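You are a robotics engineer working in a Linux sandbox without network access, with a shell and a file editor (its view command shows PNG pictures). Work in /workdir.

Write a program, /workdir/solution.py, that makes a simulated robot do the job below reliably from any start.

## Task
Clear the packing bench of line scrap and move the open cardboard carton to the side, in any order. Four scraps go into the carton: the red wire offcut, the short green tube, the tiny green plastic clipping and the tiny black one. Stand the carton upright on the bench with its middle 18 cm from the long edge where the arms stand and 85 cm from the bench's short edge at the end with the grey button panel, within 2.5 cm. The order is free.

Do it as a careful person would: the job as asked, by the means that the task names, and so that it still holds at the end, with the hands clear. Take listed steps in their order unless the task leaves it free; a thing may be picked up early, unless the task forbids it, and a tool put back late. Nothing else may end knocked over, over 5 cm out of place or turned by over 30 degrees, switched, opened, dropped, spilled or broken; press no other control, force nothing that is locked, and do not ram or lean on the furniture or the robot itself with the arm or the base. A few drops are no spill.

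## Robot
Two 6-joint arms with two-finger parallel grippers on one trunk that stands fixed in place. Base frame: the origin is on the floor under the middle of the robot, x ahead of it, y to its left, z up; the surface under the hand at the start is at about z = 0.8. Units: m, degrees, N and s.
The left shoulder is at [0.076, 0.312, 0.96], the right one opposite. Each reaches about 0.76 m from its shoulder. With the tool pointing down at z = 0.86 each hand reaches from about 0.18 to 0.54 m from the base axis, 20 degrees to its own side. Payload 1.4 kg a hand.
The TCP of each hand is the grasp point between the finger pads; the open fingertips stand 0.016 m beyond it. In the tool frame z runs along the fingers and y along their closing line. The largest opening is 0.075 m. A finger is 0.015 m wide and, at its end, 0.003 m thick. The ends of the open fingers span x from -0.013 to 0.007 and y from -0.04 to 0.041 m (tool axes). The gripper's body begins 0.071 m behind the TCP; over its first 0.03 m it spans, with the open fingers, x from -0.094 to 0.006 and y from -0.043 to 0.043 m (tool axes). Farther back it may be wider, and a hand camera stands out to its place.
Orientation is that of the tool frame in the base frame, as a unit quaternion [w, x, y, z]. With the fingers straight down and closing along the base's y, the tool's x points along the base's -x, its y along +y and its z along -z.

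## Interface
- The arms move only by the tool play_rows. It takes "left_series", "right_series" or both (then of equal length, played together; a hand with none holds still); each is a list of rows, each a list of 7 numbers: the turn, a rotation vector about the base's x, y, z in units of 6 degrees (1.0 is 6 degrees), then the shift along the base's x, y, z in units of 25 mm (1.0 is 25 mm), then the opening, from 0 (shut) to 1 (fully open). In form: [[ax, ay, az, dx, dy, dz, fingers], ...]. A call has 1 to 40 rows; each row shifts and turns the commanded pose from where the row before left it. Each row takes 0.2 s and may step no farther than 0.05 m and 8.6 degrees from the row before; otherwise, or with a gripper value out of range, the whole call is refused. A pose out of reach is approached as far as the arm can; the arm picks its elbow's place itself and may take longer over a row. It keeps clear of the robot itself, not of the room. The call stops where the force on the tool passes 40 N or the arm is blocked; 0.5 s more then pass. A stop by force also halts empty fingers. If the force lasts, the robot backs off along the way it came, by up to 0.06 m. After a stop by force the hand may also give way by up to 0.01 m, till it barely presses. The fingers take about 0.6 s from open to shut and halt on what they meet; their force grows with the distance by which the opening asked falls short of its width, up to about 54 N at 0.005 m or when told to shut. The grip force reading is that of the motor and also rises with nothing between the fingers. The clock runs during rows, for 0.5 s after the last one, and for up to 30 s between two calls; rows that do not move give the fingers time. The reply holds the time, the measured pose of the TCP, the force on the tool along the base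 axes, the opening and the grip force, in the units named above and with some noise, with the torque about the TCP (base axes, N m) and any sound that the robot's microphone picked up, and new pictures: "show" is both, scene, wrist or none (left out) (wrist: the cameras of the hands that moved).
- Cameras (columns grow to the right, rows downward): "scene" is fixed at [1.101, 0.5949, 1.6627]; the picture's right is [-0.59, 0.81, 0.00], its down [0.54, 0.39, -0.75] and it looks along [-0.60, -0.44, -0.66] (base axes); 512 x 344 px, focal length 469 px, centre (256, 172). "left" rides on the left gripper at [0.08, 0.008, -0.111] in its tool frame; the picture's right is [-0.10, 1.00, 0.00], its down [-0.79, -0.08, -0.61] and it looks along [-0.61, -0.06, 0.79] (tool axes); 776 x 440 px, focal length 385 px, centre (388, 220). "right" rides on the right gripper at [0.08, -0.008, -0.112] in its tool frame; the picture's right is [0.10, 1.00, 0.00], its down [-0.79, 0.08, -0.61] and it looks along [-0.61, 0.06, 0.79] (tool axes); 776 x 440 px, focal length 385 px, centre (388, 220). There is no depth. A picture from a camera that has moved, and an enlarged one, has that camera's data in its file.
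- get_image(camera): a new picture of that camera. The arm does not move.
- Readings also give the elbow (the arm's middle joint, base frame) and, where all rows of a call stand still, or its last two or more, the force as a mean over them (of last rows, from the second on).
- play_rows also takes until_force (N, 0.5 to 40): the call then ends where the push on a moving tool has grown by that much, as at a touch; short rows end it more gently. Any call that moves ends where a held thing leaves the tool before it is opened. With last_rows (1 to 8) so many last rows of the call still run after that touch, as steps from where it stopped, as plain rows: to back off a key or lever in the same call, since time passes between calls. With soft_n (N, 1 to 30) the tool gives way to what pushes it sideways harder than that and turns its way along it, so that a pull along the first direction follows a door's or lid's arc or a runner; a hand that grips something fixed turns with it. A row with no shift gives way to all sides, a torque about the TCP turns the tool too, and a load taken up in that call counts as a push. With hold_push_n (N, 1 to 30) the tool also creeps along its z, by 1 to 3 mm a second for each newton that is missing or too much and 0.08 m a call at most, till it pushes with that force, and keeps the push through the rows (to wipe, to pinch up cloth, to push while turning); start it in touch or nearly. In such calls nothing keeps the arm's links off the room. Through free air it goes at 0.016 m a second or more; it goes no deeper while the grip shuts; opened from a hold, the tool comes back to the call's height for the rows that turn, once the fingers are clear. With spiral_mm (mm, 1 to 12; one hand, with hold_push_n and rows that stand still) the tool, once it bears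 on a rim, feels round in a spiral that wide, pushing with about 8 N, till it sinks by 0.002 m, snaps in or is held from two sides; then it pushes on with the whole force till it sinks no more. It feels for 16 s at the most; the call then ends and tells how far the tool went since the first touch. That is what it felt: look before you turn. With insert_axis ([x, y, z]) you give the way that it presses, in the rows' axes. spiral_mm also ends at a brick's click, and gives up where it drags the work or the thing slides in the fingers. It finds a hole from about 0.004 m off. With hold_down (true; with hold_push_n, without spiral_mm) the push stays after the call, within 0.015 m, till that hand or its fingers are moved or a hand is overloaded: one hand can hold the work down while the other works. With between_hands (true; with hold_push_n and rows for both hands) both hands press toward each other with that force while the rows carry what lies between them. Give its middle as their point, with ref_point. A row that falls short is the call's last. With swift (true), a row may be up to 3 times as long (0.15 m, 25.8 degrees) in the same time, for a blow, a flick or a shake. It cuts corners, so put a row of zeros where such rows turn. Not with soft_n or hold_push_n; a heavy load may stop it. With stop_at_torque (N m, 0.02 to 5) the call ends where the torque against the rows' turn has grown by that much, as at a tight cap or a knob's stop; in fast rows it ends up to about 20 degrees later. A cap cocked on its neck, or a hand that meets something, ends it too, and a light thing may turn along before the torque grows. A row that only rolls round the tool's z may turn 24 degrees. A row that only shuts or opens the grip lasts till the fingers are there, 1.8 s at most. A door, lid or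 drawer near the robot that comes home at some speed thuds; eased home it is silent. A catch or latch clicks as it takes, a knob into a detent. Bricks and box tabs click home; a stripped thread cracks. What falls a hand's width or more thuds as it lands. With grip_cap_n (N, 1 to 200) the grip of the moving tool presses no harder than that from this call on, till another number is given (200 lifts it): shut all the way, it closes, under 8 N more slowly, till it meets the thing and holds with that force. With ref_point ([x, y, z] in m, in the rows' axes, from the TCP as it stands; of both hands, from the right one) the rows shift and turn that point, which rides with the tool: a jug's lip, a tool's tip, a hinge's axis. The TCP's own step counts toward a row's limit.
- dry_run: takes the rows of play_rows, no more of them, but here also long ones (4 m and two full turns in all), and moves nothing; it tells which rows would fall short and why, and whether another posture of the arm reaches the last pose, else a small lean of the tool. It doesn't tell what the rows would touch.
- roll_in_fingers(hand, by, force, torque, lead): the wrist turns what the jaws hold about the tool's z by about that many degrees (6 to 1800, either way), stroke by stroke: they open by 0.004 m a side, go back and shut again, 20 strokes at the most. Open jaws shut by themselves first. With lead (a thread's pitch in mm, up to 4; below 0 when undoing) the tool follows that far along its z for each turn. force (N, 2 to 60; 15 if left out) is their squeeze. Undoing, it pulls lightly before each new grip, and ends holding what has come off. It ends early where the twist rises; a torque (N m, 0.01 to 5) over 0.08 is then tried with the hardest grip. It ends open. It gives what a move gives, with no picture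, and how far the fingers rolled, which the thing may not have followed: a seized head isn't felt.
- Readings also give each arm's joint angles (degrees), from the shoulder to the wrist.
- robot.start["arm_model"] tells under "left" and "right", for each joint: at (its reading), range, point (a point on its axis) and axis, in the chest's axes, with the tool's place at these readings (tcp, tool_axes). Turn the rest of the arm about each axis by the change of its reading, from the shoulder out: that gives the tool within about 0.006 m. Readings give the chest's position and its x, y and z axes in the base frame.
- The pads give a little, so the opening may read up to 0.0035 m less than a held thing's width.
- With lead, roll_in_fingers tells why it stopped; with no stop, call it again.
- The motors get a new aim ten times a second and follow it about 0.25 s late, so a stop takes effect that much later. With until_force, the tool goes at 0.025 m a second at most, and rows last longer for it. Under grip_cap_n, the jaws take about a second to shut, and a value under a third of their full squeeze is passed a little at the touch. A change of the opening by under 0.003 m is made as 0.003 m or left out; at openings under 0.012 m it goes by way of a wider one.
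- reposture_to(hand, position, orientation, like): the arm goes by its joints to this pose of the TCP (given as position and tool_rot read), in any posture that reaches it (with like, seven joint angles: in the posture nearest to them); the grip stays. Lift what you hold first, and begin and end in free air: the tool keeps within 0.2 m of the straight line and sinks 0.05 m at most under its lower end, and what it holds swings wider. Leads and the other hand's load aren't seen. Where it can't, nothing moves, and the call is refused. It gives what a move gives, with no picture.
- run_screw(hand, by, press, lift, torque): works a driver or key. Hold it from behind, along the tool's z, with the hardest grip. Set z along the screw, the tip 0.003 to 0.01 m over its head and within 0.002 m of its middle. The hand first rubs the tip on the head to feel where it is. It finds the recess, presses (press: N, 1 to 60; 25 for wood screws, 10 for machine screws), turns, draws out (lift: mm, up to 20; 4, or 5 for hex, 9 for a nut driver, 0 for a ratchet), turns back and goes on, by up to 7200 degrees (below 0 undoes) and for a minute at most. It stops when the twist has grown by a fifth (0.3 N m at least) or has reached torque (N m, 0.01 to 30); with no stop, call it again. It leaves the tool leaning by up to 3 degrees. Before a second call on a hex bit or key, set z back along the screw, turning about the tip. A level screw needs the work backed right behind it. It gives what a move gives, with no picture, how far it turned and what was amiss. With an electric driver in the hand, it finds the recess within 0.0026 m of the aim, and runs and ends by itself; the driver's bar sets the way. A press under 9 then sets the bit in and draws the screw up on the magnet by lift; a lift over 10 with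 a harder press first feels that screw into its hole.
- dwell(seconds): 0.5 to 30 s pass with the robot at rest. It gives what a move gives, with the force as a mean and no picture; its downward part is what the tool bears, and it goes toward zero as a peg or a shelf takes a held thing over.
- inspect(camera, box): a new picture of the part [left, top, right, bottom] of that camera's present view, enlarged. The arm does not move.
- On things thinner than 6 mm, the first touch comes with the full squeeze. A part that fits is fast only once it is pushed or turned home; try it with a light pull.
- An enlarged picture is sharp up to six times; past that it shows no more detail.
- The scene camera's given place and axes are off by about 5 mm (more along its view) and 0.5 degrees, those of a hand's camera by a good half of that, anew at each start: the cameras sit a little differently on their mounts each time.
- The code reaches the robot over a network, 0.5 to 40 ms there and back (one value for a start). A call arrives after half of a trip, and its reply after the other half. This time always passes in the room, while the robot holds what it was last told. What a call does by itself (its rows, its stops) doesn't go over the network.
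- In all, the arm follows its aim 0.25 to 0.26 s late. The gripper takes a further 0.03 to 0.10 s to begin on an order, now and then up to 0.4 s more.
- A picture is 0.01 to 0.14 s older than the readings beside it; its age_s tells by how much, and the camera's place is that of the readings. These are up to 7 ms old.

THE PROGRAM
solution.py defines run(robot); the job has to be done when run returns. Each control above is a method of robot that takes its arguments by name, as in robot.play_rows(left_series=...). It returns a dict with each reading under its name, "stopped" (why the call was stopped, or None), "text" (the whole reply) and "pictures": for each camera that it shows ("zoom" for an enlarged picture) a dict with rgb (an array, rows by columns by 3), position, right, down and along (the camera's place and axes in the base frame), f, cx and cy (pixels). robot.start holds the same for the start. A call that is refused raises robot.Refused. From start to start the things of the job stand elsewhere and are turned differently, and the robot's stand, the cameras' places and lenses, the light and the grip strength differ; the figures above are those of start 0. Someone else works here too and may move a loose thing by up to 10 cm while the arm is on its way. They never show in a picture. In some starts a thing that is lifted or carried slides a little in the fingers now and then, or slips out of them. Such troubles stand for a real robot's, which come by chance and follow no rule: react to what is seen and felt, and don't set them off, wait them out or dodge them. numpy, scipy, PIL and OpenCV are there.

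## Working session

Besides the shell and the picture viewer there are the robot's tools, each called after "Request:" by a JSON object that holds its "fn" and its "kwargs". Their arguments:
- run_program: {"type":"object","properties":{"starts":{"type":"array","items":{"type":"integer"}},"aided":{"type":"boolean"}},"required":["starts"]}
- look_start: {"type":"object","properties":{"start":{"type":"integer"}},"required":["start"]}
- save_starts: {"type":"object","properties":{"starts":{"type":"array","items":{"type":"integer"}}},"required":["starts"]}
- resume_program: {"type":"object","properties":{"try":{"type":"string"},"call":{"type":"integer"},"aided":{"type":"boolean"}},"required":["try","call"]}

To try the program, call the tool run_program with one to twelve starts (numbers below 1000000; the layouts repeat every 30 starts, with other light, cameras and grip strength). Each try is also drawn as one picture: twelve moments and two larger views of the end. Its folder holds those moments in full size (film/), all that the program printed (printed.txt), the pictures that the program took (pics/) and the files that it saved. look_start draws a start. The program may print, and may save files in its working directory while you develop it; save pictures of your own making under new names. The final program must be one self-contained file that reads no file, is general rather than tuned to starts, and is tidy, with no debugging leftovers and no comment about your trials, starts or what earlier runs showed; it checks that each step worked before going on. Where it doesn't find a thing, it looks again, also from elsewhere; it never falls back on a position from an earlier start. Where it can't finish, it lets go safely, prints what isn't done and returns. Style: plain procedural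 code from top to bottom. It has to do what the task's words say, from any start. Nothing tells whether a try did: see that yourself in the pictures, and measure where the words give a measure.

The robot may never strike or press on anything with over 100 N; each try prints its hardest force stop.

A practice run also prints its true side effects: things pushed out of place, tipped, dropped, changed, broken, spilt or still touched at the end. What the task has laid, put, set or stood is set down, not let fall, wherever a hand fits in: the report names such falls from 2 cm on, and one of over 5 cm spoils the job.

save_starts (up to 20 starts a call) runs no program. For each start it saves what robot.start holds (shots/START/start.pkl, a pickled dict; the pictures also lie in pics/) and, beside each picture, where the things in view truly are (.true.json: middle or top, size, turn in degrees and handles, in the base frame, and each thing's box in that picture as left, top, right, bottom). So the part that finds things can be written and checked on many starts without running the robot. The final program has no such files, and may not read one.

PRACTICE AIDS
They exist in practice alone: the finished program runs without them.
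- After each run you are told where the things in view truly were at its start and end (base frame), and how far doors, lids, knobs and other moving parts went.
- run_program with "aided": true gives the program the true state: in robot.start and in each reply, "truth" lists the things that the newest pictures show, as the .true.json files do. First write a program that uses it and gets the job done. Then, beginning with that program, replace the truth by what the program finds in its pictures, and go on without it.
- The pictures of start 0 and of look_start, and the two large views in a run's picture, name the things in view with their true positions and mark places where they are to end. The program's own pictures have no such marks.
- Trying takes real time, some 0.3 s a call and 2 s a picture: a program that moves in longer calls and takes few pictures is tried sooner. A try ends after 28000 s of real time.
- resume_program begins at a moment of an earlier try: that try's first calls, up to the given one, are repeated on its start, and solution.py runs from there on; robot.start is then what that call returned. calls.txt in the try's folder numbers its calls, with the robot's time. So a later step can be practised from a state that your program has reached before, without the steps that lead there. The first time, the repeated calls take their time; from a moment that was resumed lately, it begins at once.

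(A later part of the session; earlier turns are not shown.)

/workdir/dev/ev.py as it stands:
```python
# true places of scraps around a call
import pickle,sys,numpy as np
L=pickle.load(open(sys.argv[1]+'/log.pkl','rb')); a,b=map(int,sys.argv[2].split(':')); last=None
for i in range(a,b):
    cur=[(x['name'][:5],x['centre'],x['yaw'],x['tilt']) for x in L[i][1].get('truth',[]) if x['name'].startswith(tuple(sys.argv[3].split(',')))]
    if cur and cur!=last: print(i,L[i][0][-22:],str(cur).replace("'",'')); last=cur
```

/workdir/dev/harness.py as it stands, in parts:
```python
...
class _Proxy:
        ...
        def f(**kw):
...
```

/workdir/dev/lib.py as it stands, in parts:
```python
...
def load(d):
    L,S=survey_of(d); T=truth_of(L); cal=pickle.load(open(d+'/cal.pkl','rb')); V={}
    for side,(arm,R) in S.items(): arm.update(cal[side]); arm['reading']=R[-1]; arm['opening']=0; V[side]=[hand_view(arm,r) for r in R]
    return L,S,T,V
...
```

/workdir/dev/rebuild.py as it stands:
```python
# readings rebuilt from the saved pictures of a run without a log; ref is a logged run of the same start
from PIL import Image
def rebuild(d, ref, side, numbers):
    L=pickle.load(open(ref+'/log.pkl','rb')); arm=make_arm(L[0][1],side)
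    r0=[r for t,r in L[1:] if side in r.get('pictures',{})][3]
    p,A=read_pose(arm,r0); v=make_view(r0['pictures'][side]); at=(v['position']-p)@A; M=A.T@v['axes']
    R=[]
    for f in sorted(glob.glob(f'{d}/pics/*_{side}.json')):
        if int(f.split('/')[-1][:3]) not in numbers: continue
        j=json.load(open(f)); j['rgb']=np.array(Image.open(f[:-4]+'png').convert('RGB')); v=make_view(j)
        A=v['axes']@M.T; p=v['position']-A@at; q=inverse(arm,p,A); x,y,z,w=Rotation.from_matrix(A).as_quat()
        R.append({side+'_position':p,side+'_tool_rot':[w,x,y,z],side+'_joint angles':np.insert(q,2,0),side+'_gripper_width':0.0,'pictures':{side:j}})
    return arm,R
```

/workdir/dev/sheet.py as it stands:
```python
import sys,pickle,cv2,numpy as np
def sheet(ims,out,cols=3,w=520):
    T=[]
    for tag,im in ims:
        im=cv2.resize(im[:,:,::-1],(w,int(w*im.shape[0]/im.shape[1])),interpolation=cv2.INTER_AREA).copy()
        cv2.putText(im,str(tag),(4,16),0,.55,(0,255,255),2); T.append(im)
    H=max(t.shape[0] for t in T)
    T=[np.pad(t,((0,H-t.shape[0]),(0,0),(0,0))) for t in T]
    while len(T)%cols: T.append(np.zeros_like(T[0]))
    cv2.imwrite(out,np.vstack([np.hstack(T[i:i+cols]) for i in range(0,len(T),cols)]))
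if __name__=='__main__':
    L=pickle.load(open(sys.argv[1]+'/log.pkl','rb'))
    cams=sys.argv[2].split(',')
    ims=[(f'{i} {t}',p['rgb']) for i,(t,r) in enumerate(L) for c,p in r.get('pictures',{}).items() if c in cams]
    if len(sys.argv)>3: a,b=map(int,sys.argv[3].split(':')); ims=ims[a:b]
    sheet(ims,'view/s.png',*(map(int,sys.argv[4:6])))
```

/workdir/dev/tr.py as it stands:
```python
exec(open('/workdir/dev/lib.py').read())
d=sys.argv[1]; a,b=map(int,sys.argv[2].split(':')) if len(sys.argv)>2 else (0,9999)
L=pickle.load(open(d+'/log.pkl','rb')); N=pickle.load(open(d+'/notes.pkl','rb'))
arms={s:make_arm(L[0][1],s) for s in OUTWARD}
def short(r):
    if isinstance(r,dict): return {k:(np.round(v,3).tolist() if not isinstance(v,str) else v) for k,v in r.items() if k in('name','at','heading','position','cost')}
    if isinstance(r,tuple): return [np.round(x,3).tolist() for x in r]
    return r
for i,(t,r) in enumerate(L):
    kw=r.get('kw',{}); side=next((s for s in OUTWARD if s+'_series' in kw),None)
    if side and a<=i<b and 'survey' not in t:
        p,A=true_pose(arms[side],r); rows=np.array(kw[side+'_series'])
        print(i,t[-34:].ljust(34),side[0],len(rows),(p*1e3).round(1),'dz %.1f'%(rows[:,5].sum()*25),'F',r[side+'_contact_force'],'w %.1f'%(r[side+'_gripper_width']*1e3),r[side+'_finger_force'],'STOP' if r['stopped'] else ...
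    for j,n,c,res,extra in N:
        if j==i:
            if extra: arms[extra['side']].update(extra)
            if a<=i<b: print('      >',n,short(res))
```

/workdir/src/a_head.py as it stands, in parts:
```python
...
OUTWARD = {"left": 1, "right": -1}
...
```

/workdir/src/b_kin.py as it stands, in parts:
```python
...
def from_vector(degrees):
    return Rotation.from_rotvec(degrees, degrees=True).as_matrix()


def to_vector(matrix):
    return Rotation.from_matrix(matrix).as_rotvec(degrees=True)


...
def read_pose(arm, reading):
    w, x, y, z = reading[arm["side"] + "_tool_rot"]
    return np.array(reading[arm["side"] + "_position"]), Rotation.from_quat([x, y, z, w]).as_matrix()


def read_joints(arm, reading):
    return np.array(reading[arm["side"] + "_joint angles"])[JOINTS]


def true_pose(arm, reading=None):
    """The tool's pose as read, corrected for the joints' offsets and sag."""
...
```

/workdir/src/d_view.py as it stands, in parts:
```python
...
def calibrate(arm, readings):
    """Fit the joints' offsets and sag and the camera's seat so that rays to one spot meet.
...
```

```bash
cd /workdir && cat > dev/t35.py <<'EOF'
# lag between the summed command and the read pose
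exec(open('/workdir/dev/lib.py').read())
from collections import defaultdict
D=defaultdict(list); keys=set()
for d in sorted(sum((glob.glob(p) for p in sys.argv[1:]),[])):
    try: L=pickle.load(open(d+'/log.pkl','rb'))
    except Exception: continue
    C={s:read_pose({'side':s},L[0][1]) for s in OUTWARD}
    for j,(t,r) in enumerate(L[1:],1):
        keys|=set(r)
        for s in OUTWARD:
            if s+'_series' in r['kw']:
                for row in np.array(r['kw'][s+'_series']): C[s]=C[s][0]+row[3:6]*.025,from_vector(row[:3]*6)@C[s][1]
                p,A=read_pose({'side':s},r); lag=(p-C[s][0])*1e3; rot=np.linalg.norm(to_vector(A@C[s][1].T))
                if r['stopped'] or any('out of reach' in k for k in r): print(d[5:],j,t[-30:],'resync',lag.round(),round(rot,1)); C[s]=p,A; continue
                D['/'.join(t.split('/')[-2:])].append(np.r_[lag,np.linalg.norm(lag),rot])
print(sorted(keys))
for k,v in D.items():
    v=np.array(v); print(k.ljust(28),len(v),'mean',v[:,:3].mean(0).round(1),'norm 50/95/max',np.percentile(v[:,3],[50,95,100]).round(1),'rot',np.percentile(v[:,4],[50,100]).round(1))
EOF
python3 dev/t35.py 'runs/01[2349]*'; awk 'NR>=100&&NR<=136{printf "%s:%.1f ",$1,$2-p}{p=$2}' runs/018_start3085/calls.txt; echo; awk 'NR>=100&&NR<=136{printf "%s:%.1f ",$1,$2-p}{p=$2}' runs/019_start3085/calls.txt
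```

```text
012_start32 89 do_job/pack_scrap/pick_up/move resync [  17.    2. -131.] 10.0
013_start58 71 do_job/pack_scrap/pick_up/move resync [  17.    1. -113.] 11.5
013_start62 107 /put_in_carton/come_above/move resync [  24. -153.  -13.] 8.9
['chest axes', 'chest position', 'clock', 'heard', 'kw', "left joints allow a turn about the tool's z of", 'left_contact_force', 'left_elbow', 'left_finger_force', 'left_gripper_width', 'left_joint angles', 'left_mean force', 'left_moment', 'left_position', 'left_tool_rot', 'pictures', "right joints allow a turn about the tool's z of", 'right_contact_force', 'right_elbow', 'right_finger_force', 'right_gripper_width', 'right_joint angles', 'right_mean force', 'right_moment', 'right_position', 'right_tool_rot', 'stopped', 'stopped in row 6 (left hand)', 'stopped in row 7 (left hand)', 'stopped in row 7 (right hand)', 'taken', 'truth']
lift_clear/move              154 mean [ 0.6  0.2 -2.3] norm 50/95/max [ 4.   6.9 10.6] rot [0.7 1.6]
park/move                    135 mean [ 0.7 -0.   1. ] norm 50/95/max [1.7 3.8 7. ] rot [0.5 1.2]
take_pictures/move           1340 mean [ 0.2 -0.1 -0.4] norm 50/95/max [3.  5.1 7.9] rot [0.6 1.4]
come_above/move              379 mean [-0.4 -0.1  0.5] norm 50/95/max [3.6 6.5 8.5] rot [0.6 1.3]
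pick_up/move                 305 mean [ 0.8 -0.1 -0.1] norm 50/95/max [ 6.2  8.9 11.1] rot [0.8 1.7]
touch_down/move              302 mean [ 1.2 -0.1  6.6] norm 50/95/max [ 7.   9.5 11.3] rot [0.8 1.2]
pick_up/touch_down           1056 mean [ 1.4 -0.1  8.1] norm 50/95/max [ 7.9 15.3 25.5] rot [0.7 1.4]
pack_scrap/pick_up           15 mean [ 1.5  0.4 14.3] norm 50/95/max [14.2 20.  22.1] rot [0.8 1.2]
pick_up/set_fingers          155 mean [ 0.7 -0.2 11.8] norm 50/95/max [11.7 18.  27.6] rot [0.8 2.7]
set_down/move                147 mean [0.7 0.1 5.8] norm 50/95/max [ 6.9  9.  10.4] rot [0.7 1.3]
set_down/touch_down          882 mean [1.4 0.1 9. ] norm 50/95/max [ 8.6 15.3 32.4] rot [0.8 4.6]
set_down/let_go              147 mean [1.9 0.2 8. ] norm 50/95/max [ 8.1 15.2 29. ] rot [0.9 4.5]
let_go/set_fingers           152 mean [3.2 0.1 8.3] norm 50/95/max [ 9.1 15.  29.1] rot [1.1 4.7]
put_in_carton/move           294 mean [-0.3 -0.1 -6.6] norm 50/95/max [ 7.7 11.1 13.1] rot [0.9 1.7]
slide_carton/move            140 mean [-0.   0.5 -1.9] norm 50/95/max [ 3.9  7.2 32.1] rot [0.8 4.6]
slide_carton/set_fingers     142 mean [ 0.5 -0.2 -1.4] norm 50/95/max [ 3.3  7.  39.9] rot [0.6 8.1]
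slide_carton/settle          66 mean [ 0.2  0.1 -0.8] norm 50/95/max [ 6.4 10.2 37.9] rot [1.  7.6]
pick_up/let_go               5 mean [ 1.  -2.1  6.6] norm 50/95/max [ 9.1 12.7 13. ] rot [0.5 2.2]
100:4.6 101:0.0 102:3.3 103:2.2 104:0.7 105:0.8 106:0.7 107:0.8 108:0.7 109:0.8 110:0.7 111:0.8 112:2.5 113:3.6 114:3.2 115:0.0 116:4.1 117:2.0 118:0.8 119:0.7 120:0.8 121:0.7 122:0.8 123:0.7 124:0.8 125:0.7 126:0.8 127:1.3 128:2.0 129:3.3 130:2.4 131:5.2 132:2.7 133:2.8 134:2.7 135:5.9 136:2.7 
100:0.7 101:0.8 102:0.8 103:0.8 104:0.7 105:0.7 106:0.8 107:2.5 108:3.6 109:4.2 110:0.0 111:3.7 112:2.3 113:0.8 114:0.7 115:0.8 116:0.7 117:0.8 118:0.7 119:0.8 120:0.8 121:1.5 122:2.0 123:3.4 124:7.9 125:4.3 126:0.1 127:3.3 128:2.2 129:0.7 130:0.8 131:0.7 132:0.8 133:0.7 134:0.7 135:0.8 136:0.7 
```

```bash
cd /workdir && cat > dev/t36.py <<'EOF'
exec(open('/workdir/dev/lib.py').read()); exec(open('/workdir/dev/rebuild.py').read())
d,ref='runs/018_start3085','runs/019_start3085'
arm,R=rebuild(d,ref,'right',range(20,43)); calibrate(arm,R)
ks=[int(f.split('/')[-1][:3]) for f in sorted(glob.glob(d+'/pics/*_right.png'))]
ks=[k for k in ks if 38<k<202 or k>324]
_,R=rebuild(d,ref,'right',ks)
for k,r in zip(ks,R):
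    p,A=true_pose(arm,r); print(k,(p*1e3).round().astype(int),read_joints(arm,r).round().astype(int) if k in(140,155,158,160,161,162) else '',end='; ')
print(arm['range'])
EOF
python3 dev/t36.py | sed 's/  */ /g'; cat > dev/t37.py <<'EOF'
exec(open('/workdir/dev/t35.py').read().split('print(sorted(keys))')[0].replace("                D[","                if np.linalg.norm(lag)>24: print(d[5:],j,t[-30:],lag.round(),round(rot,1),r[s+'_contact_force'])\n                D["))
EOF
python3 dev/t37.py 'runs/01[2349]*'
```

```text
39 [ 348 -577 1045] ; 41 [ 281 -505 1052] ; 42 [ 223 -423 1056] ; 125 [ 461 -363 1061] ; 127 [ 489 -365 861] ; 140 [ 509 -40 1061] [ 34 36 42 66 89 -55]; 155 [508 -36 835] [ 35 47 72 38 88 -55]; 158 [ 420 -41 1033] [31 20 72 65 90 83]; 160 [ 372 -78 1034] [34 15 75 68 90 26]; 161 [ 388 -108 1041] [ 36 14 74 68 93 -27]; 162 [ 456 -111 1041] [ 34 20 70 68 94 -84]; 163 [ 371 -78 1037] ; 164 [ 338 -101 1040] ; 166 [ 367 -153 1040] ; 167 [ 422 -130 1040] ; 184 [ 224 -181 1038] ; 185 [ 365 -156 1039] ; 187 [ 306 -307 1041] ; 188 [ 226 -321 1041] ; 189 [ 368 -221 1038] ; 190 [ 397 -245 1035] ; 191 [ 418 -441 1038] ; 192 [ 368 -629 1040] ; 193 [ 368 -630 1040] ; 194 [ 303 -676 1033] ; 196 [ 326 -591 1038] ; 197 [ 258 -519 1040] ; 198 [ 198 -435 1042] ; 199 [ 517 -430 1040] ; 201 [ 544 -437 843] ; 325 [ 222 -183 1037] ; 326 [ 365 -158 1037] ; 327 [ 304 -307 1039] ; 328 [ 224 -321 1040] ; 329 [ 368 -221 1037] ; 330 [ 395 -246 1033] ; 331 [ 417 -442 1038] ; 332 [ 369 -630 1040] ; 333 [ 367 -630 1039] ; 335 [ 302 -675 1032] ; 336 [ 327 -592 1036] ; 337 [ 256 -519 1037] ; 338 [ 198 -436 1040] ; 339 [ 577 -431 1040] ; 341 [ 601 -436 845] ; 344 [ 533 -382 1054] ; 345 [ 475 -375 1056] ; 346 [ 465 -409 1055] ; 347 [ 510 -462 1061] ; 348 [ 600 -418 1062] ; 350 [ 622 -423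 864] ; 364 [ 477 -16 1052] ; 376 [487 -6 851] ; 378 [ 323 -114 1060] ; 379 [ 349 -162 1058] ; [[-148. 173. ]
 [ -88. 118. ]
 [ 31.734 175. ]
 [ -88. 88. ]
 [ 2. 178. ]
 [-118. 118. ]]
012_start32 89 do_job/pack_scrap/pick_up/move resync [  17.    2. -131.] 10.0
012_start32 156 _in_carton/set_down/touch_down [18. -2. 22.] 3.9 [10.1, 1.5, 4.3]
012_start32 157 _in_carton/set_down/touch_down [21. -1. 25.] 4.4 [6.3, 0.5, 5.2]
012_start32 158 /put_in_carton/set_down/let_go [21. -1. 20.] 4.4 [4.2, -0.3, 2.4]
012_start32 159 on/set_down/let_go/set_fingers [21. -2. 20.] 4.7 [6.6, 0.8, 3.7]
012_start52 117 _in_carton/set_down/touch_down [10.  9. 22.] 3.5 [2.8, 1.9, 7.6]
013_start58 71 do_job/pack_scrap/pick_up/move resync [  17.    1. -113.] 11.5
013_start60 114 _in_carton/set_down/touch_down [13.  8. 20.] 3.8 [3.8, 1.6, 5.1]
013_start60 115 _in_carton/set_down/touch_down [15. 11. 23.] 4.6 [3.8, 3.8, 6.8]
013_start60 116 /put_in_carton/set_down/let_go [15. 10. 18.] 4.5 [-0.5, -1.0, 5.1]
013_start62 107 /put_in_carton/come_above/move resync [  24. -153.  -13.] 8.9
014_start72 34 bring_carton/slide_carton/move [ 7. -2. 31.] 4.6 [2.2, 1.4, 10.5]
014_start72 35 ing_carton/slide_carton/settle [12. -3. 31.] 5.6 [3.1, 0.7, 10.2]
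014_start72 36 ing_carton/slide_carton/settle [17. -4. 31.] 6.7 [6.2, 0.0, 9.2]
014_start72 37 ing_carton/slide_carton/settle [22. -5. 31.] 7.6 [5.7, 0.4, 8.6]
014_start72 38 arton/slide_carton/set_fingers [ 22. -12.  31.] 8.1 [1.0, -2.8, 5.3]
014_start72 39 arton/slide_carton/set_fingers [21.  8. 32.] 8.1 [-1.0, 0.9, 5.6]
014_start74 129 _in_carton/set_down/touch_down [ 5.  2. 26.] 1.7 [1.2, 0.6, 10.7]
014_start74 131 on/set_down/let_go/set_fingers [11.  4. 21.] 3.0 [-1.9, -1.0, 7.0]
014_start76 135 /pack_scrap/pick_up/touch_down [ 4.  0. 25.] 1.2 [-3.3, -0.5, 6.8]
014_start76 136 pack_scrap/pick_up/set_fingers [ 9.  1. 26.] 2.7 [-2.1, -0.6, 4.1]
014_start76 149 _in_carton/set_down/touch_down [ 4.  5. 23.] 2.4 [3.1, 1.7, 6.1]
```

```bash
cd /workdir && python3 dev/tr.py runs/014_start72 29:50 | sed 's/  */ /g'; python3 dev/ev.py runs/014_start72 1:52 open; python3 dev/tr.py runs/012_start32 148:160 | sed 's/  */ /g'; python3 dev/ev.py runs/012_start32 146:162 open,plas,red,green
```

```text
 > calibrate 709
 > find_goal [[0.496, -0.208], 0.0]
 > fit_carton [ 0.573 -0.019 -0.333]
 > fit_carton [ 0.57 -0.019 -0. ]
 > fit_carton [ 0.57 -0.019 -0. ]
 > same_pose True
 > agree_on {'name': 'red wire', 'at': [0.496, 0.263], 'heading': 69.968}
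 > agree_on {'name': 'green clipping', 'at': [0.501, 0.408], 'heading': 35.436}
 > agree_on {'name': 'green tube', 'at': [0.508, -0.456], 'heading': -70.919}
 > agree_on {'name': 'black clipping', 'at': [0.623, -0.438], 'heading': 24.921}
 > choose_place [ 0.456 -0.008 0. ]
32 arton/slide_carton/come_above/move r 17 [ 527.3 -178.2 1061.1] dz -4.5 F [-7.5, -2.7, -5.1] w 74.6 0.0 
 > fit_carton [ 0.572 -0.018 -0.333]
 > same_pose True
34 rap/bring_carton/slide_carton/move r 15 [ 538.2 -178.2 991.5] dz -97.6 F [2.2, 1.4, 10.5] w 74.6 0.1 
35 p/bring_carton/slide_carton/settle r 1 [ 537.3 -176.8 991.2] dz 0.0 F [3.1, 0.7, 10.2] w 74.6 0.2 
36 p/bring_carton/slide_carton/settle r 1 [ 536.8 -176.6 991.2] dz 0.0 F [6.2, 0.0, 9.2] w 74.6 0.3 
37 p/bring_carton/slide_carton/settle r 1 [ 536.8 -176.6 991.2] dz 0.0 F [5.7, 0.4, 8.6] w 74.6 0.0 
38 ng_carton/slide_carton/set_fingers r 4 [ 537.2 -183.5 991.6] dz 0.0 F [1.0, -2.8, 5.3] w 0.0 35.0 
39 ng_carton/slide_carton/set_fingers r 4 [ 536.4 -163. 992.4] dz 0.0 F [-1.0, 0.9, 5.6] w 74.8 0.2 
40 ictures/make_ready/lift_clear/move r 9 [ 534.3 -162.2 1059.4] dz 97.0 F [-5.1, -1.5, -3.1] w 75.0 0.1 
41 _carton/look_at/take_pictures/move r 7 [ 391.8 -111.3 1057.3] dz 3.6 F [7.4, 2.3, 4.8] w 48.0 0.0 
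42 _carton/look_at/take_pictures/move r 12 [ 405.3 -140.2 1057.3] dz -2.1 F [6.6, 3.4, 5.2] w 0.0 0.1 
 > fit_carton [ 0.497 -0.048 1.667]
44 arton/slide_carton/come_above/move r 11 [ 454.9 -205.3 1061.1] dz 0.7 F [-0.1, -0.7, 1.3] w 74.6 0.0 
 > fit_carton [ 0.497 -0.05 2. ]
 > same_pose True
46 rap/bring_carton/slide_carton/move r 15 [ 460.5 -205.8 958.5] dz -97.6 F [4.0, 1.5, 0.8] w 74.6 0.0 
47 ng_carton/slide_carton/set_fingers r 4 [ 460.4 -205.4 957.4] dz 0.0 F [5.4, 1.9, 0.1] w 14.3 15.8 
48 rap/bring_carton/slide_carton/move r 12 [ 416.1 -168.7 957.6] dz 0.0 F [3.0, -0.9, 0.0] w 14.1 16.2 
49 p/bring_carton/slide_carton/settle r 1 [ 415.3 -166.4 957.5] dz 0.0 F [-1.5, -2.5, -0.3] w 14.1 15.9 
1 do_job/lift_clear/move [(open , [0.571, -0.016, 0.89], -90.0, 0)]
34 rton/slide_carton/move [(open , [0.498, -0.066, 0.89], -89.0, 0)]
38 ide_carton/set_fingers [(open , [0.494, -0.04, 0.89], -87.0, 0)]
39 ide_carton/set_fingers [(open , [0.496, -0.047, 0.894], -88.0, 2)]
40 _ready/lift_clear/move [(open , [0.496, -0.046, 0.89], -88.0, 0)]
47 ide_carton/set_fingers [(open , [0.496, -0.047, 0.89], -88.0, 0)]
48 rton/slide_carton/move [(open , [0.46, -0.014, 0.89], -91.0, 0)]
49 on/slide_carton/settle [(open , [0.459, -0.012, 0.89], -91.0, 0)]
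148 in_carton/set_down/touch_down/move r 9 [ 627. -128.5 829.1] dz -31.6 F [6.9, 1.5, 2.1] w 6.2 38.4 
149 /put_in_carton/set_down/touch_down r 1 [ 627.2 -128.1 828.8] dz -3.0 F [0.9, 0.8, 1.7] w 6.2 38.4 
150 /put_in_carton/set_down/touch_down r 1 [ 628.6 -127.2 828.4] dz -3.0 F [5.5, 0.5, 4.6] w 6.2 38.7 
151 /put_in_carton/set_down/touch_down r 1 [ 629.5 -127. 828.4] dz -3.0 F [4.6, 0.8, 3.2] w 6.2 38.9 
152 /put_in_carton/set_down/touch_down r 1 [ 631.3 -126.4 828.3] dz -3.0 F [4.7, 1.4, 3.7] w 6.2 37.8 
153 /put_in_carton/set_down/touch_down r 1 [ 631.4 -126.2 826.7] dz -3.0 F [5.7, -0.1, 3.9] w 6.2 38.9 
154 /put_in_carton/set_down/touch_down r 1 [ 631.5 -126. 825.6] dz -3.0 F [1.7, 0.3, 4.3] w 6.2 38.6 
155 /put_in_carton/set_down/touch_down r 1 [ 631.4 -126. 824.5] dz -3.0 F [-1.6, -1.3, 3.6] w 6.2 38.9 
156 /put_in_carton/set_down/touch_down r 1 [ 631.8 -125.8 824.6] dz -3.0 F [10.1, 1.5, 4.3] w 6.2 38.1 
157 /put_in_carton/set_down/touch_down r 1 [ 631.6 -125.9 824. ] dz -3.0 F [6.3, 0.5, 5.2] w 6.2 38.4 
158 crap/put_in_carton/set_down/let_go r 1 [ 631.5 -125.9 824.4] dz 5.0 F [4.2, -0.3, 2.4] w 6.2 38.8 
159 carton/set_down/let_go/set_fingers r 4 [ 631.9 -126.3 824.1] dz 0.0 F [6.6, 0.8, 3.7] w 26.1 0.1 
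146 _above/look_from_above [(red w, [0.639, -0.174, 0.81], -68.0, 0), (open , [0.597, -0.151, 0.89], -90.0, 0), (plast, [0.601, -0.208, 0.809], -69.0, 0), (green, [0.613, -0.132, 1.051], 70.0, 11), (plast, [0.567, -0.544, 0.803], 100.0, 0)]
147 n_carton/set_down/move [(red w, [0.639, -0.174, 0.81], -68.0, 0), (open , [0.597, -0.151, 0.89], -90.0, 0), (plast, [0.601, -0.208, 0.809], -69.0, 0), (green, [0.635, -0.125, 0.857], 69.0, 7), (plast, [0.567, -0.544, 0.803], 100.0, 0)]
148 t_down/touch_down/move [(red w, [0.639, -0.174, 0.81], -69.0, 0), (open , [0.597, -0.151, 0.89], -90.0, 0), (plast, [0.601, -0.208, 0.809], -69.0, 0), (green, [0.634, -0.125, 0.818], 69.0, 7), (plast, [0.567, -0.544, 0.803], 100.0, 0)]
149 on/set_down/touch_down [(red w, [0.64, -0.174, 0.81], -69.0, 0), (open , [0.597, -0.151, 0.89], -90.0, 0), (plast, [0.601, -0.208, 0.809], -69.0, 0), (green, [0.634, -0.125, 0.818], 69.0, 7), (plast, [0.567, -0.544, 0.803], 100.0, 0)]
150 on/set_down/touch_down [(red w, [0.641, -0.173, 0.81], -69.0, 1), (open , [0.597, -0.151, 0.89], -90.0, 0), (plast, [0.601, -0.208, 0.809], -69.0, 0), (green, [0.636, -0.125, 0.818], 69.0, 7), (plast, [0.567, -0.544, 0.803], 100.0, 0)]
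151 on/set_down/touch_down [(red w, [0.642, -0.173, 0.81], -69.0, 0), (open , [0.597, -0.151, 0.89], -90.0, 0), (plast, [0.601, -0.208, 0.809], -69.0, 0), (green, [0.637, -0.124, 0.818], 69.0, 6), (plast, [0.567, -0.544, 0.803], 100.0, 0)]
152 on/set_down/touch_down [(red w, [0.644, -0.172, 0.81], -70.0, 1), (open , [0.597, -0.151, 0.89], -90.0, 0), (plast, [0.601, -0.208, 0.809], -69.0, 0), (green, [0.639, -0.124, 0.818], 69.0, 6), (plast, [0.567, -0.544, 0.803], 100.0, 0)]
153 on/set_down/touch_down [(red w, [0.644, -0.172, 0.81], -70.0, 1), (open , [0.597, -0.151, 0.89], -90.0, 0), (plast, [0.601, -0.208, 0.809], -69.0, 0), (green, [0.64, -0.123, 0.816], 68.0, 6), (plast, [0.567, -0.544, 0.803], 100.0, 0)]
154 on/set_down/touch_down [(red w, [0.644, -0.172, 0.81], -70.0, 1), (open , [0.597, -0.151, 0.89], -90.0, 0), (plast, [0.601, -0.208, 0.809], -69.0, 0), (green, [0.64, -0.124, 0.815], 67.0, 6), (plast, [0.567, -0.544, 0.803], 100.0, 0)]
155 on/set_down/touch_down [(red w, [0.644, -0.172, 0.81], -70.0, 1), (open , [0.597, -0.151, 0.89], -90.0, 0), (plast, [0.601, -0.208, 0.809], -69.0, 0), (green, [0.64, -0.124, 0.814], 66.0, 7), (plast, [0.567, -0.544, 0.803], 100.0, 0)]
156 on/set_down/touch_down [(red w, [0.644, -0.172, 0.81], -70.0, 2), (open , [0.597, -0.151, 0.89], -90.0, 0), (plast, [0.601, -0.208, 0.809], -69.0, 0), (green, [0.641, -0.124, 0.814], 66.0, 7), (plast, [0.567, -0.544, 0.803], 100.0, 0)]
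159 own/let_go/set_fingers [(red w, [0.642, -0.171, 0.81], -69.0, 0), (open , [0.597, -0.151, 0.89], -90.0, 0), (plast, [0.601, -0.208, 0.809], -69.0, 0), (green, [0.642, -0.124, 0.814], 66.0, 26), (plast, [0.567, -0.544, 0.803], 100.0, 0)]
160 rap/put_in_carton/move [(red w, [0.641, -0.172, 0.81], -67.0, 0), (open , [0.597, -0.151, 0.89], -90.0, 0), (plast, [0.601, -0.208, 0.809], -69.0, 0), (green, [0.641, -0.124, 0.814], 65.0, 20), (plast, [0.567, -0.544, 0.803], 100.0, 0)]
```

```bash
cd /workdir && ls && wc -l src/*.py && cat src/a_head.py src/b_kin.py src/c_move.py
```

```text
dev
final.py
final_v1.py
pics
runs
shots
solution.py
src
start0
view
   63 src/a_head.py
  146 src/b_kin.py
   62 src/c_move.py
  149 src/d_view.py
   40 src/e_bench.py
   94 src/f_scrap.py
   65 src/g_carton.py
  195 src/h_plan.py
  150 src/i_look.py
  212 src/j_act.py
 1176 total
"""Put four scraps into the open carton and stand the carton at its place on the bench.

Each arm first looks over its side of the bench. The same pictures calibrate the arm and show the bench's
corner, the carton and the scraps. Each scrap is then pinched and set down on the carton's floor, and the
carton is slid by its wall, first to where an arm reaches into it and last to its place.

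Lengths are in metres and angles in degrees, in the robot's base frame.
"""
import itertools

import cv2
import numpy as np
from scipy import ndimage
from scipy.spatial import KDTree
from scipy.spatial.transform import Rotation

BENCH_Z = 0.8
FROM_LONG_EDGE = 0.18
FROM_SHORT_EDGE = 0.85
TOLERANCE = 0.025

# The areas (middle, half size) that are searched. The button panel's end of the bench is on the robot's right.
SCRAP_AREA = np.array([0.5, 0.0]), np.array([0.3, 0.85])
CARTON_AREA = np.array([0.53, 0.0]), np.array([0.2, 0.36])
CORNER_AREA = np.array([0.47, -0.76]), np.array([0.3, 0.44])

CARTON_HALF = np.array([0.116, 0.157])
RIM_Z = BENCH_Z + 0.18
TRAVEL_Z = RIM_Z + 0.08
# The carton's foot, the hem of its folded-down flaps and its rim: how far out from the rim, how high.
OUTLINE = np.array([[-0.004, BENCH_Z], [0.016, RIM_Z - 0.1], [0.0, RIM_Z]])

SCRAPS = {
    "red wire": {"colour": "red", "length": 0.123},
    "green clipping": {"colour": "green", "length": 0.025},
    "green tube": {"colour": "green", "length": 0.08},
    "black clipping": {"colour": "black", "length": 0.025},
}

FULL_OPENING = 0.075
PINCH_OPENING = 0.042
RELEASE_OPENING = 0.026
CARTON_GRIP = 20
SCRAP_GRIP = 35

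# In the tool frame: the hand's middle, its camera, and a line of sight that passes the fingers.
HAND_MIDDLE = np.array([-0.03, 0, -0.11])
CAMERA_AT = np.array([0.08, 0, -0.111])
CLEAR_SIGHT = np.array([-0.326, 0, 0.946])

DOWN = np.diag([-1.0, 1.0, -1.0])
OUTWARD = {"left": 1, "right": -1}
# The six of the seven joint readings that move.
JOINTS = [0, 1, 3, 4, 5, 6]
JOINT_MARGIN = 4
LEAST_ELBOW_BEND = 18
LEAST_GAP = 0.008

# Raised poses (swing, reach, lean, spin, tilt) from which a hand sees its side of the bench.
PARKED = (40, 0.2, 26, 0, 0)
SURVEY = [(-35, 0.22, 26, 0, 0), (-25, 0.36, 26, -50, 10), (0, 0.26, 26, -40, -15), (5, 0.18, 26, 0, 0),
          (-15, 0.34, 24, 60, -10), (-10, 0.36, 24, 105, 10), (20, 0.4, 26, 80, 0), (45, 0.46, 32, 60, -10),
          (45, 0.46, 30, 10, 0), (55, 0.45, 30, -50, 10), (45, 0.4, 26, -105, -10), (45, 0.3, 26, -45, -10), PARKED]


# ---------------------------------------------------------------- geometry

def turn(axis, degrees):
    """Rotation matrix about "x", "y" or "z"; a stack of them for an array of angles."""
    return Rotation.from_euler(axis, degrees, degrees=True).as_matrix()


def from_vector(degrees):
    return Rotation.from_rotvec(degrees, degrees=True).as_matrix()


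def to_vector(matrix):
    return Rotation.from_matrix(matrix).as_rotvec(degrees=True)


def heading(vector):
    return np.degrees(np.arctan2(vector[..., 1], vector[..., 0]))


def direction(degrees):
    angle = np.radians(degrees)
    return np.stack([np.cos(angle), np.sin(angle)], axis=-1)


def wrap(degrees, period=360):
    return (degrees + period / 2) % period - period / 2


def grid(*axes):
    return np.array(list(itertools.product(*axes)), float)


def attitude(yaw, lean, tilt=0.0):
    """Tool axes: fingers down, leaning toward the heading yaw, their closing line tilted."""
    return turn("z", yaw) @ turn("y", -lean) @ turn("x", tilt) @ DOWN


# ---------------------------------------------------------------- arm model

def make_arm(start, side):
    model = start["arm_model"][side]
    chest = np.array(start["chest position"])
    axes = np.array(model["axis"])[JOINTS]
    points = np.array(model["point"])[JOINTS] + chest
    tcp = np.array(model["tcp"]) + chest
    tool = Rotation.from_matrix(np.array(model["tool_axes"]).T).as_matrix()
    wrist = points[5] + axes[5] * ((points[4] - points[5]) @ axes[5])
    arm = {
        "side": side,
        "axes": axes / np.linalg.norm(axes, axis=1, keepdims=True),
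        "points": points,
        "home": np.array(model["at"])[JOINTS],
        "range": np.array(model["range"], float)[JOINTS],
        "tcp": tcp,
        "tool": tool,
        "wrist": (wrist - tcp) @ tool,
        "links": np.linalg.norm(np.diff([*points[1:4], wrist], axis=0), axis=1),
        "offsets": np.zeros(6),
        "sag": np.zeros(6),
        "mount": np.zeros(6),
        "opening": FULL_OPENING,
        "reading": start,
    }
    arm["command"] = read_pose(arm, start)
    arm["ahead"] = arm["home"] * [0, 1, 1, 1, 1, 0]
    arm["ahead_levers"] = levers(arm, arm["ahead"])
    arm["home_angles"] = link_angles(arm, tcp, tool)
    nudged = [link_angles(arm, *forward(arm, arm["home"] + step)[:2]) for step in np.eye(6)]
    arm["signs"] = np.sign(np.diag(nudged - arm["home_angles"]))
    arm["range"][2, 0] = arm["home"][2] - arm["home_angles"][2] + LEAST_ELBOW_BEND
    return arm


def forward(arm, joints):
    """Position and axes of the tool, and each joint's axis as a point and a direction."""
    rotation, shift, hinges = np.eye(3), np.zeros(3), []
    steps = from_vector(arm["axes"] * (joints - arm["home"])[:, None])
    for step, point, axis in zip(steps, arm["points"], arm["axes"]):
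        hinges.append([rotation @ point + shift, rotation @ axis])
        rotation = rotation @ step
        shift = hinges[-1][0] - rotation @ point
    return rotation @ arm["tcp"] + shift, rotation @ arm["tool"], np.array(hinges)


def levers(arm, joints):
    """The lever of the hand's weight about each joint."""
    position, axes, hinges = forward(arm, joints)
    return np.cross(hinges[:, 1], position + axes @ HAND_MIDDLE - hinges[:, 0])[:, 2]


def link_angles(arm, position, axes):
    """The six angles between the links at a tool pose or a stack of them; nan out of reach."""
    base, shoulder = arm["points"][:2]
    upper, fore, hand = arm["links"]
    wrist = position + axes @ arm["wrist"] - base
    swing = heading(wrist)
    local = np.swapaxes(turn("z", swing), -1, -2) @ axes
    pitch = np.arctan2(local[..., 0, 2], -local[..., 2, 2])
    out = np.hypot(wrist[..., 0], wrist[..., 1]) - np.linalg.norm((shoulder - base)[:2]) - hand * np.sin(pitch)
    up = wrist[..., 2] + base[2] - shoulder[2] + hand * np.cos(pitch)
    with np.errstate(invalid="ignore"):
        bend = np.arccos((out ** 2 + up ** 2 - upper ** 2 - fore ** 2) / (2 * upper * fore))
    rise = np.arctan2(up, out) + np.arctan2(fore * np.sin(bend), upper + fore * np.cos(bend))
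    nose = np.cos(pitch)[..., None] * local[..., 0, :] + np.sin(pitch)[..., None] * local[..., 2, :]
    spin = np.arctan2(nose[..., 1], -nose[..., 0])
    sideways = np.arcsin(local[..., 1, 2])
    return np.degrees(np.stack([np.radians(swing), rise, bend, pitch - rise + bend, sideways, spin], axis=-1))


def anchor(arm):
    """How far the joint offsets alone would move the TCP straight ahead, where its reading holds."""
    return forward(arm, arm["ahead"] + arm["offsets"])[0] - forward(arm, arm["ahead"])[0]


def inverse(arm, position, axes):
    """Joint readings that bring the tool truly to a pose or a stack of them."""
    angles = link_angles(arm, position + anchor(arm), axes)
    return arm["home"] + arm["signs"] * (angles - arm["home_angles"]) - arm["offsets"]


def joint_room(arm, joints):
    """Degrees left to the nearest joint limit; negative out of reach."""
    low, high = arm["range"].T
    room = np.minimum(joints - low, high - joints) - np.abs(arm["offsets"])
    return np.nan_to_num(room, nan=-90).min(axis=-1)


def read_pose(arm, reading):
    w, x, y, z = reading[arm["side"] + "_tool_rot"]
    return np.array(reading[arm["side"] + "_position"]), Rotation.from_quat([x, y, z, w]).as_matrix()


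def read_joints(arm, reading):
    return np.array(reading[arm["side"] + "_joint angles"])[JOINTS]


def true_pose(arm, reading=None):
    """The tool's pose as read, corrected for the joints' offsets and sag."""
    reading = reading or arm["reading"]
    joints = read_joints(arm, reading)
    sag = arm["sag"] * (arm["ahead_levers"] - levers(arm, joints))
    position, axes, _ = forward(arm, joints + arm["offsets"] + sag)
    rounding = read_pose(arm, reading)[0] - forward(arm, joints)[0]
    return position + rounding - anchor(arm), axes


# ---------------------------------------------------------------- moving

def send(robot, arm, steps, **options):
    """Play steps (turn in degrees, shift in metres). True where the arm has followed them to the end."""
    steps = np.array(steps, float)
    rows = np.c_[steps[:, :3] / 6, steps[:, 3:] / 0.025, np.full(len(steps), arm["opening"] / FULL_OPENING)]
    for first in range(0, len(rows), 40):
        arm["reading"] = robot.play_rows(**{arm["side"] + "_series": rows[first:first + 40].tolist()}, **options)
        for step in steps[first:first + 40]:
            arm["command"] = arm["command"][0] + step[3:], from_vector(step[:3]) @ arm["command"][1]
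        reached = read_pose(arm, arm["reading"])
        lag = np.linalg.norm(reached[0] - arm["command"][0])
        if arm["reading"]["stopped"] or "out of reach" in arm["reading"]["text"] or lag > 0.04:
            arm["command"] = reached
            return False
    return True


def move(robot, arm, goals, speed=0.04, **options):
    """Run through joint goals, at most speed metres a row, and ease to rest. True where the arm got there."""
    steps = [np.zeros(6)]
    position, axes = arm["command"]
    joints = read_joints(arm, arm["reading"])
    for goal in (goal for goal in goals if np.isfinite(goal).all()):
        way = [forward(arm, between)[:2] for between in np.linspace(joints, goal, 9)]
        shifts = [np.linalg.norm(b[0] - a[0]) / speed for a, b in zip(way, way[1:])]
        turns = [np.linalg.norm(to_vector(b[1] @ a[1].T)) / min(7.5, 400 * speed) for a, b in zip(way, way[1:])]
        for between in np.linspace(joints, goal, int(8 * max(shifts + turns)) + 2)[1:]:
            next_position, next_axes, _ = forward(arm, between)
            step = np.r_[to_vector(next_axes @ axes.T), next_position - position]
            parts = int(max(np.linalg.norm(step[:3]) / 8.4, np.linalg.norm(step[3:]) / 0.048)) + 1
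            steps += [step / parts] * parts
            position, axes = next_position, next_axes
        joints = goal
    return send(robot, arm, steps[1:-1] + [share * steps[-1] for share in (0.55, 0.3, 0.15, 0)], **options)


def settle(robot, arm, place):
    """Work off what the joints' friction leaves between the TCP and a place, seen from above."""
    for _ in range(3):
        miss = place - true_pose(arm)[0][:2]
        if np.linalg.norm(miss) < 0.003 or not send(robot, arm, [np.r_[0, 0, 0, np.clip(miss, -0.008, 0.008), 0]]):
            return


def set_fingers(robot, arm, opening, **options):
    arm["opening"] = opening
    send(robot, arm, np.zeros((4, 6)), **options)


def is_holding(arm):
    return arm["opening"] == 0 and arm["reading"][arm["side"] + "_gripper_width"] > 0.002


def raised(arm, swing, reach, lean, spin=0.0, tilt=0.0):
    """A pose above the carton's rim, or a stack of them; the angles count toward the arm's own side."""
    sign = OUTWARD[arm["side"]]
    place = arm["points"][0, :2] + np.expand_dims(reach, -1) * direction(sign * swing)
    axes = attitude(sign * swing, lean, sign * tilt) @ turn("z", -sign * spin)
    return np.insert(place, 2, TRAVEL_Z, axis=-1), axes
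```

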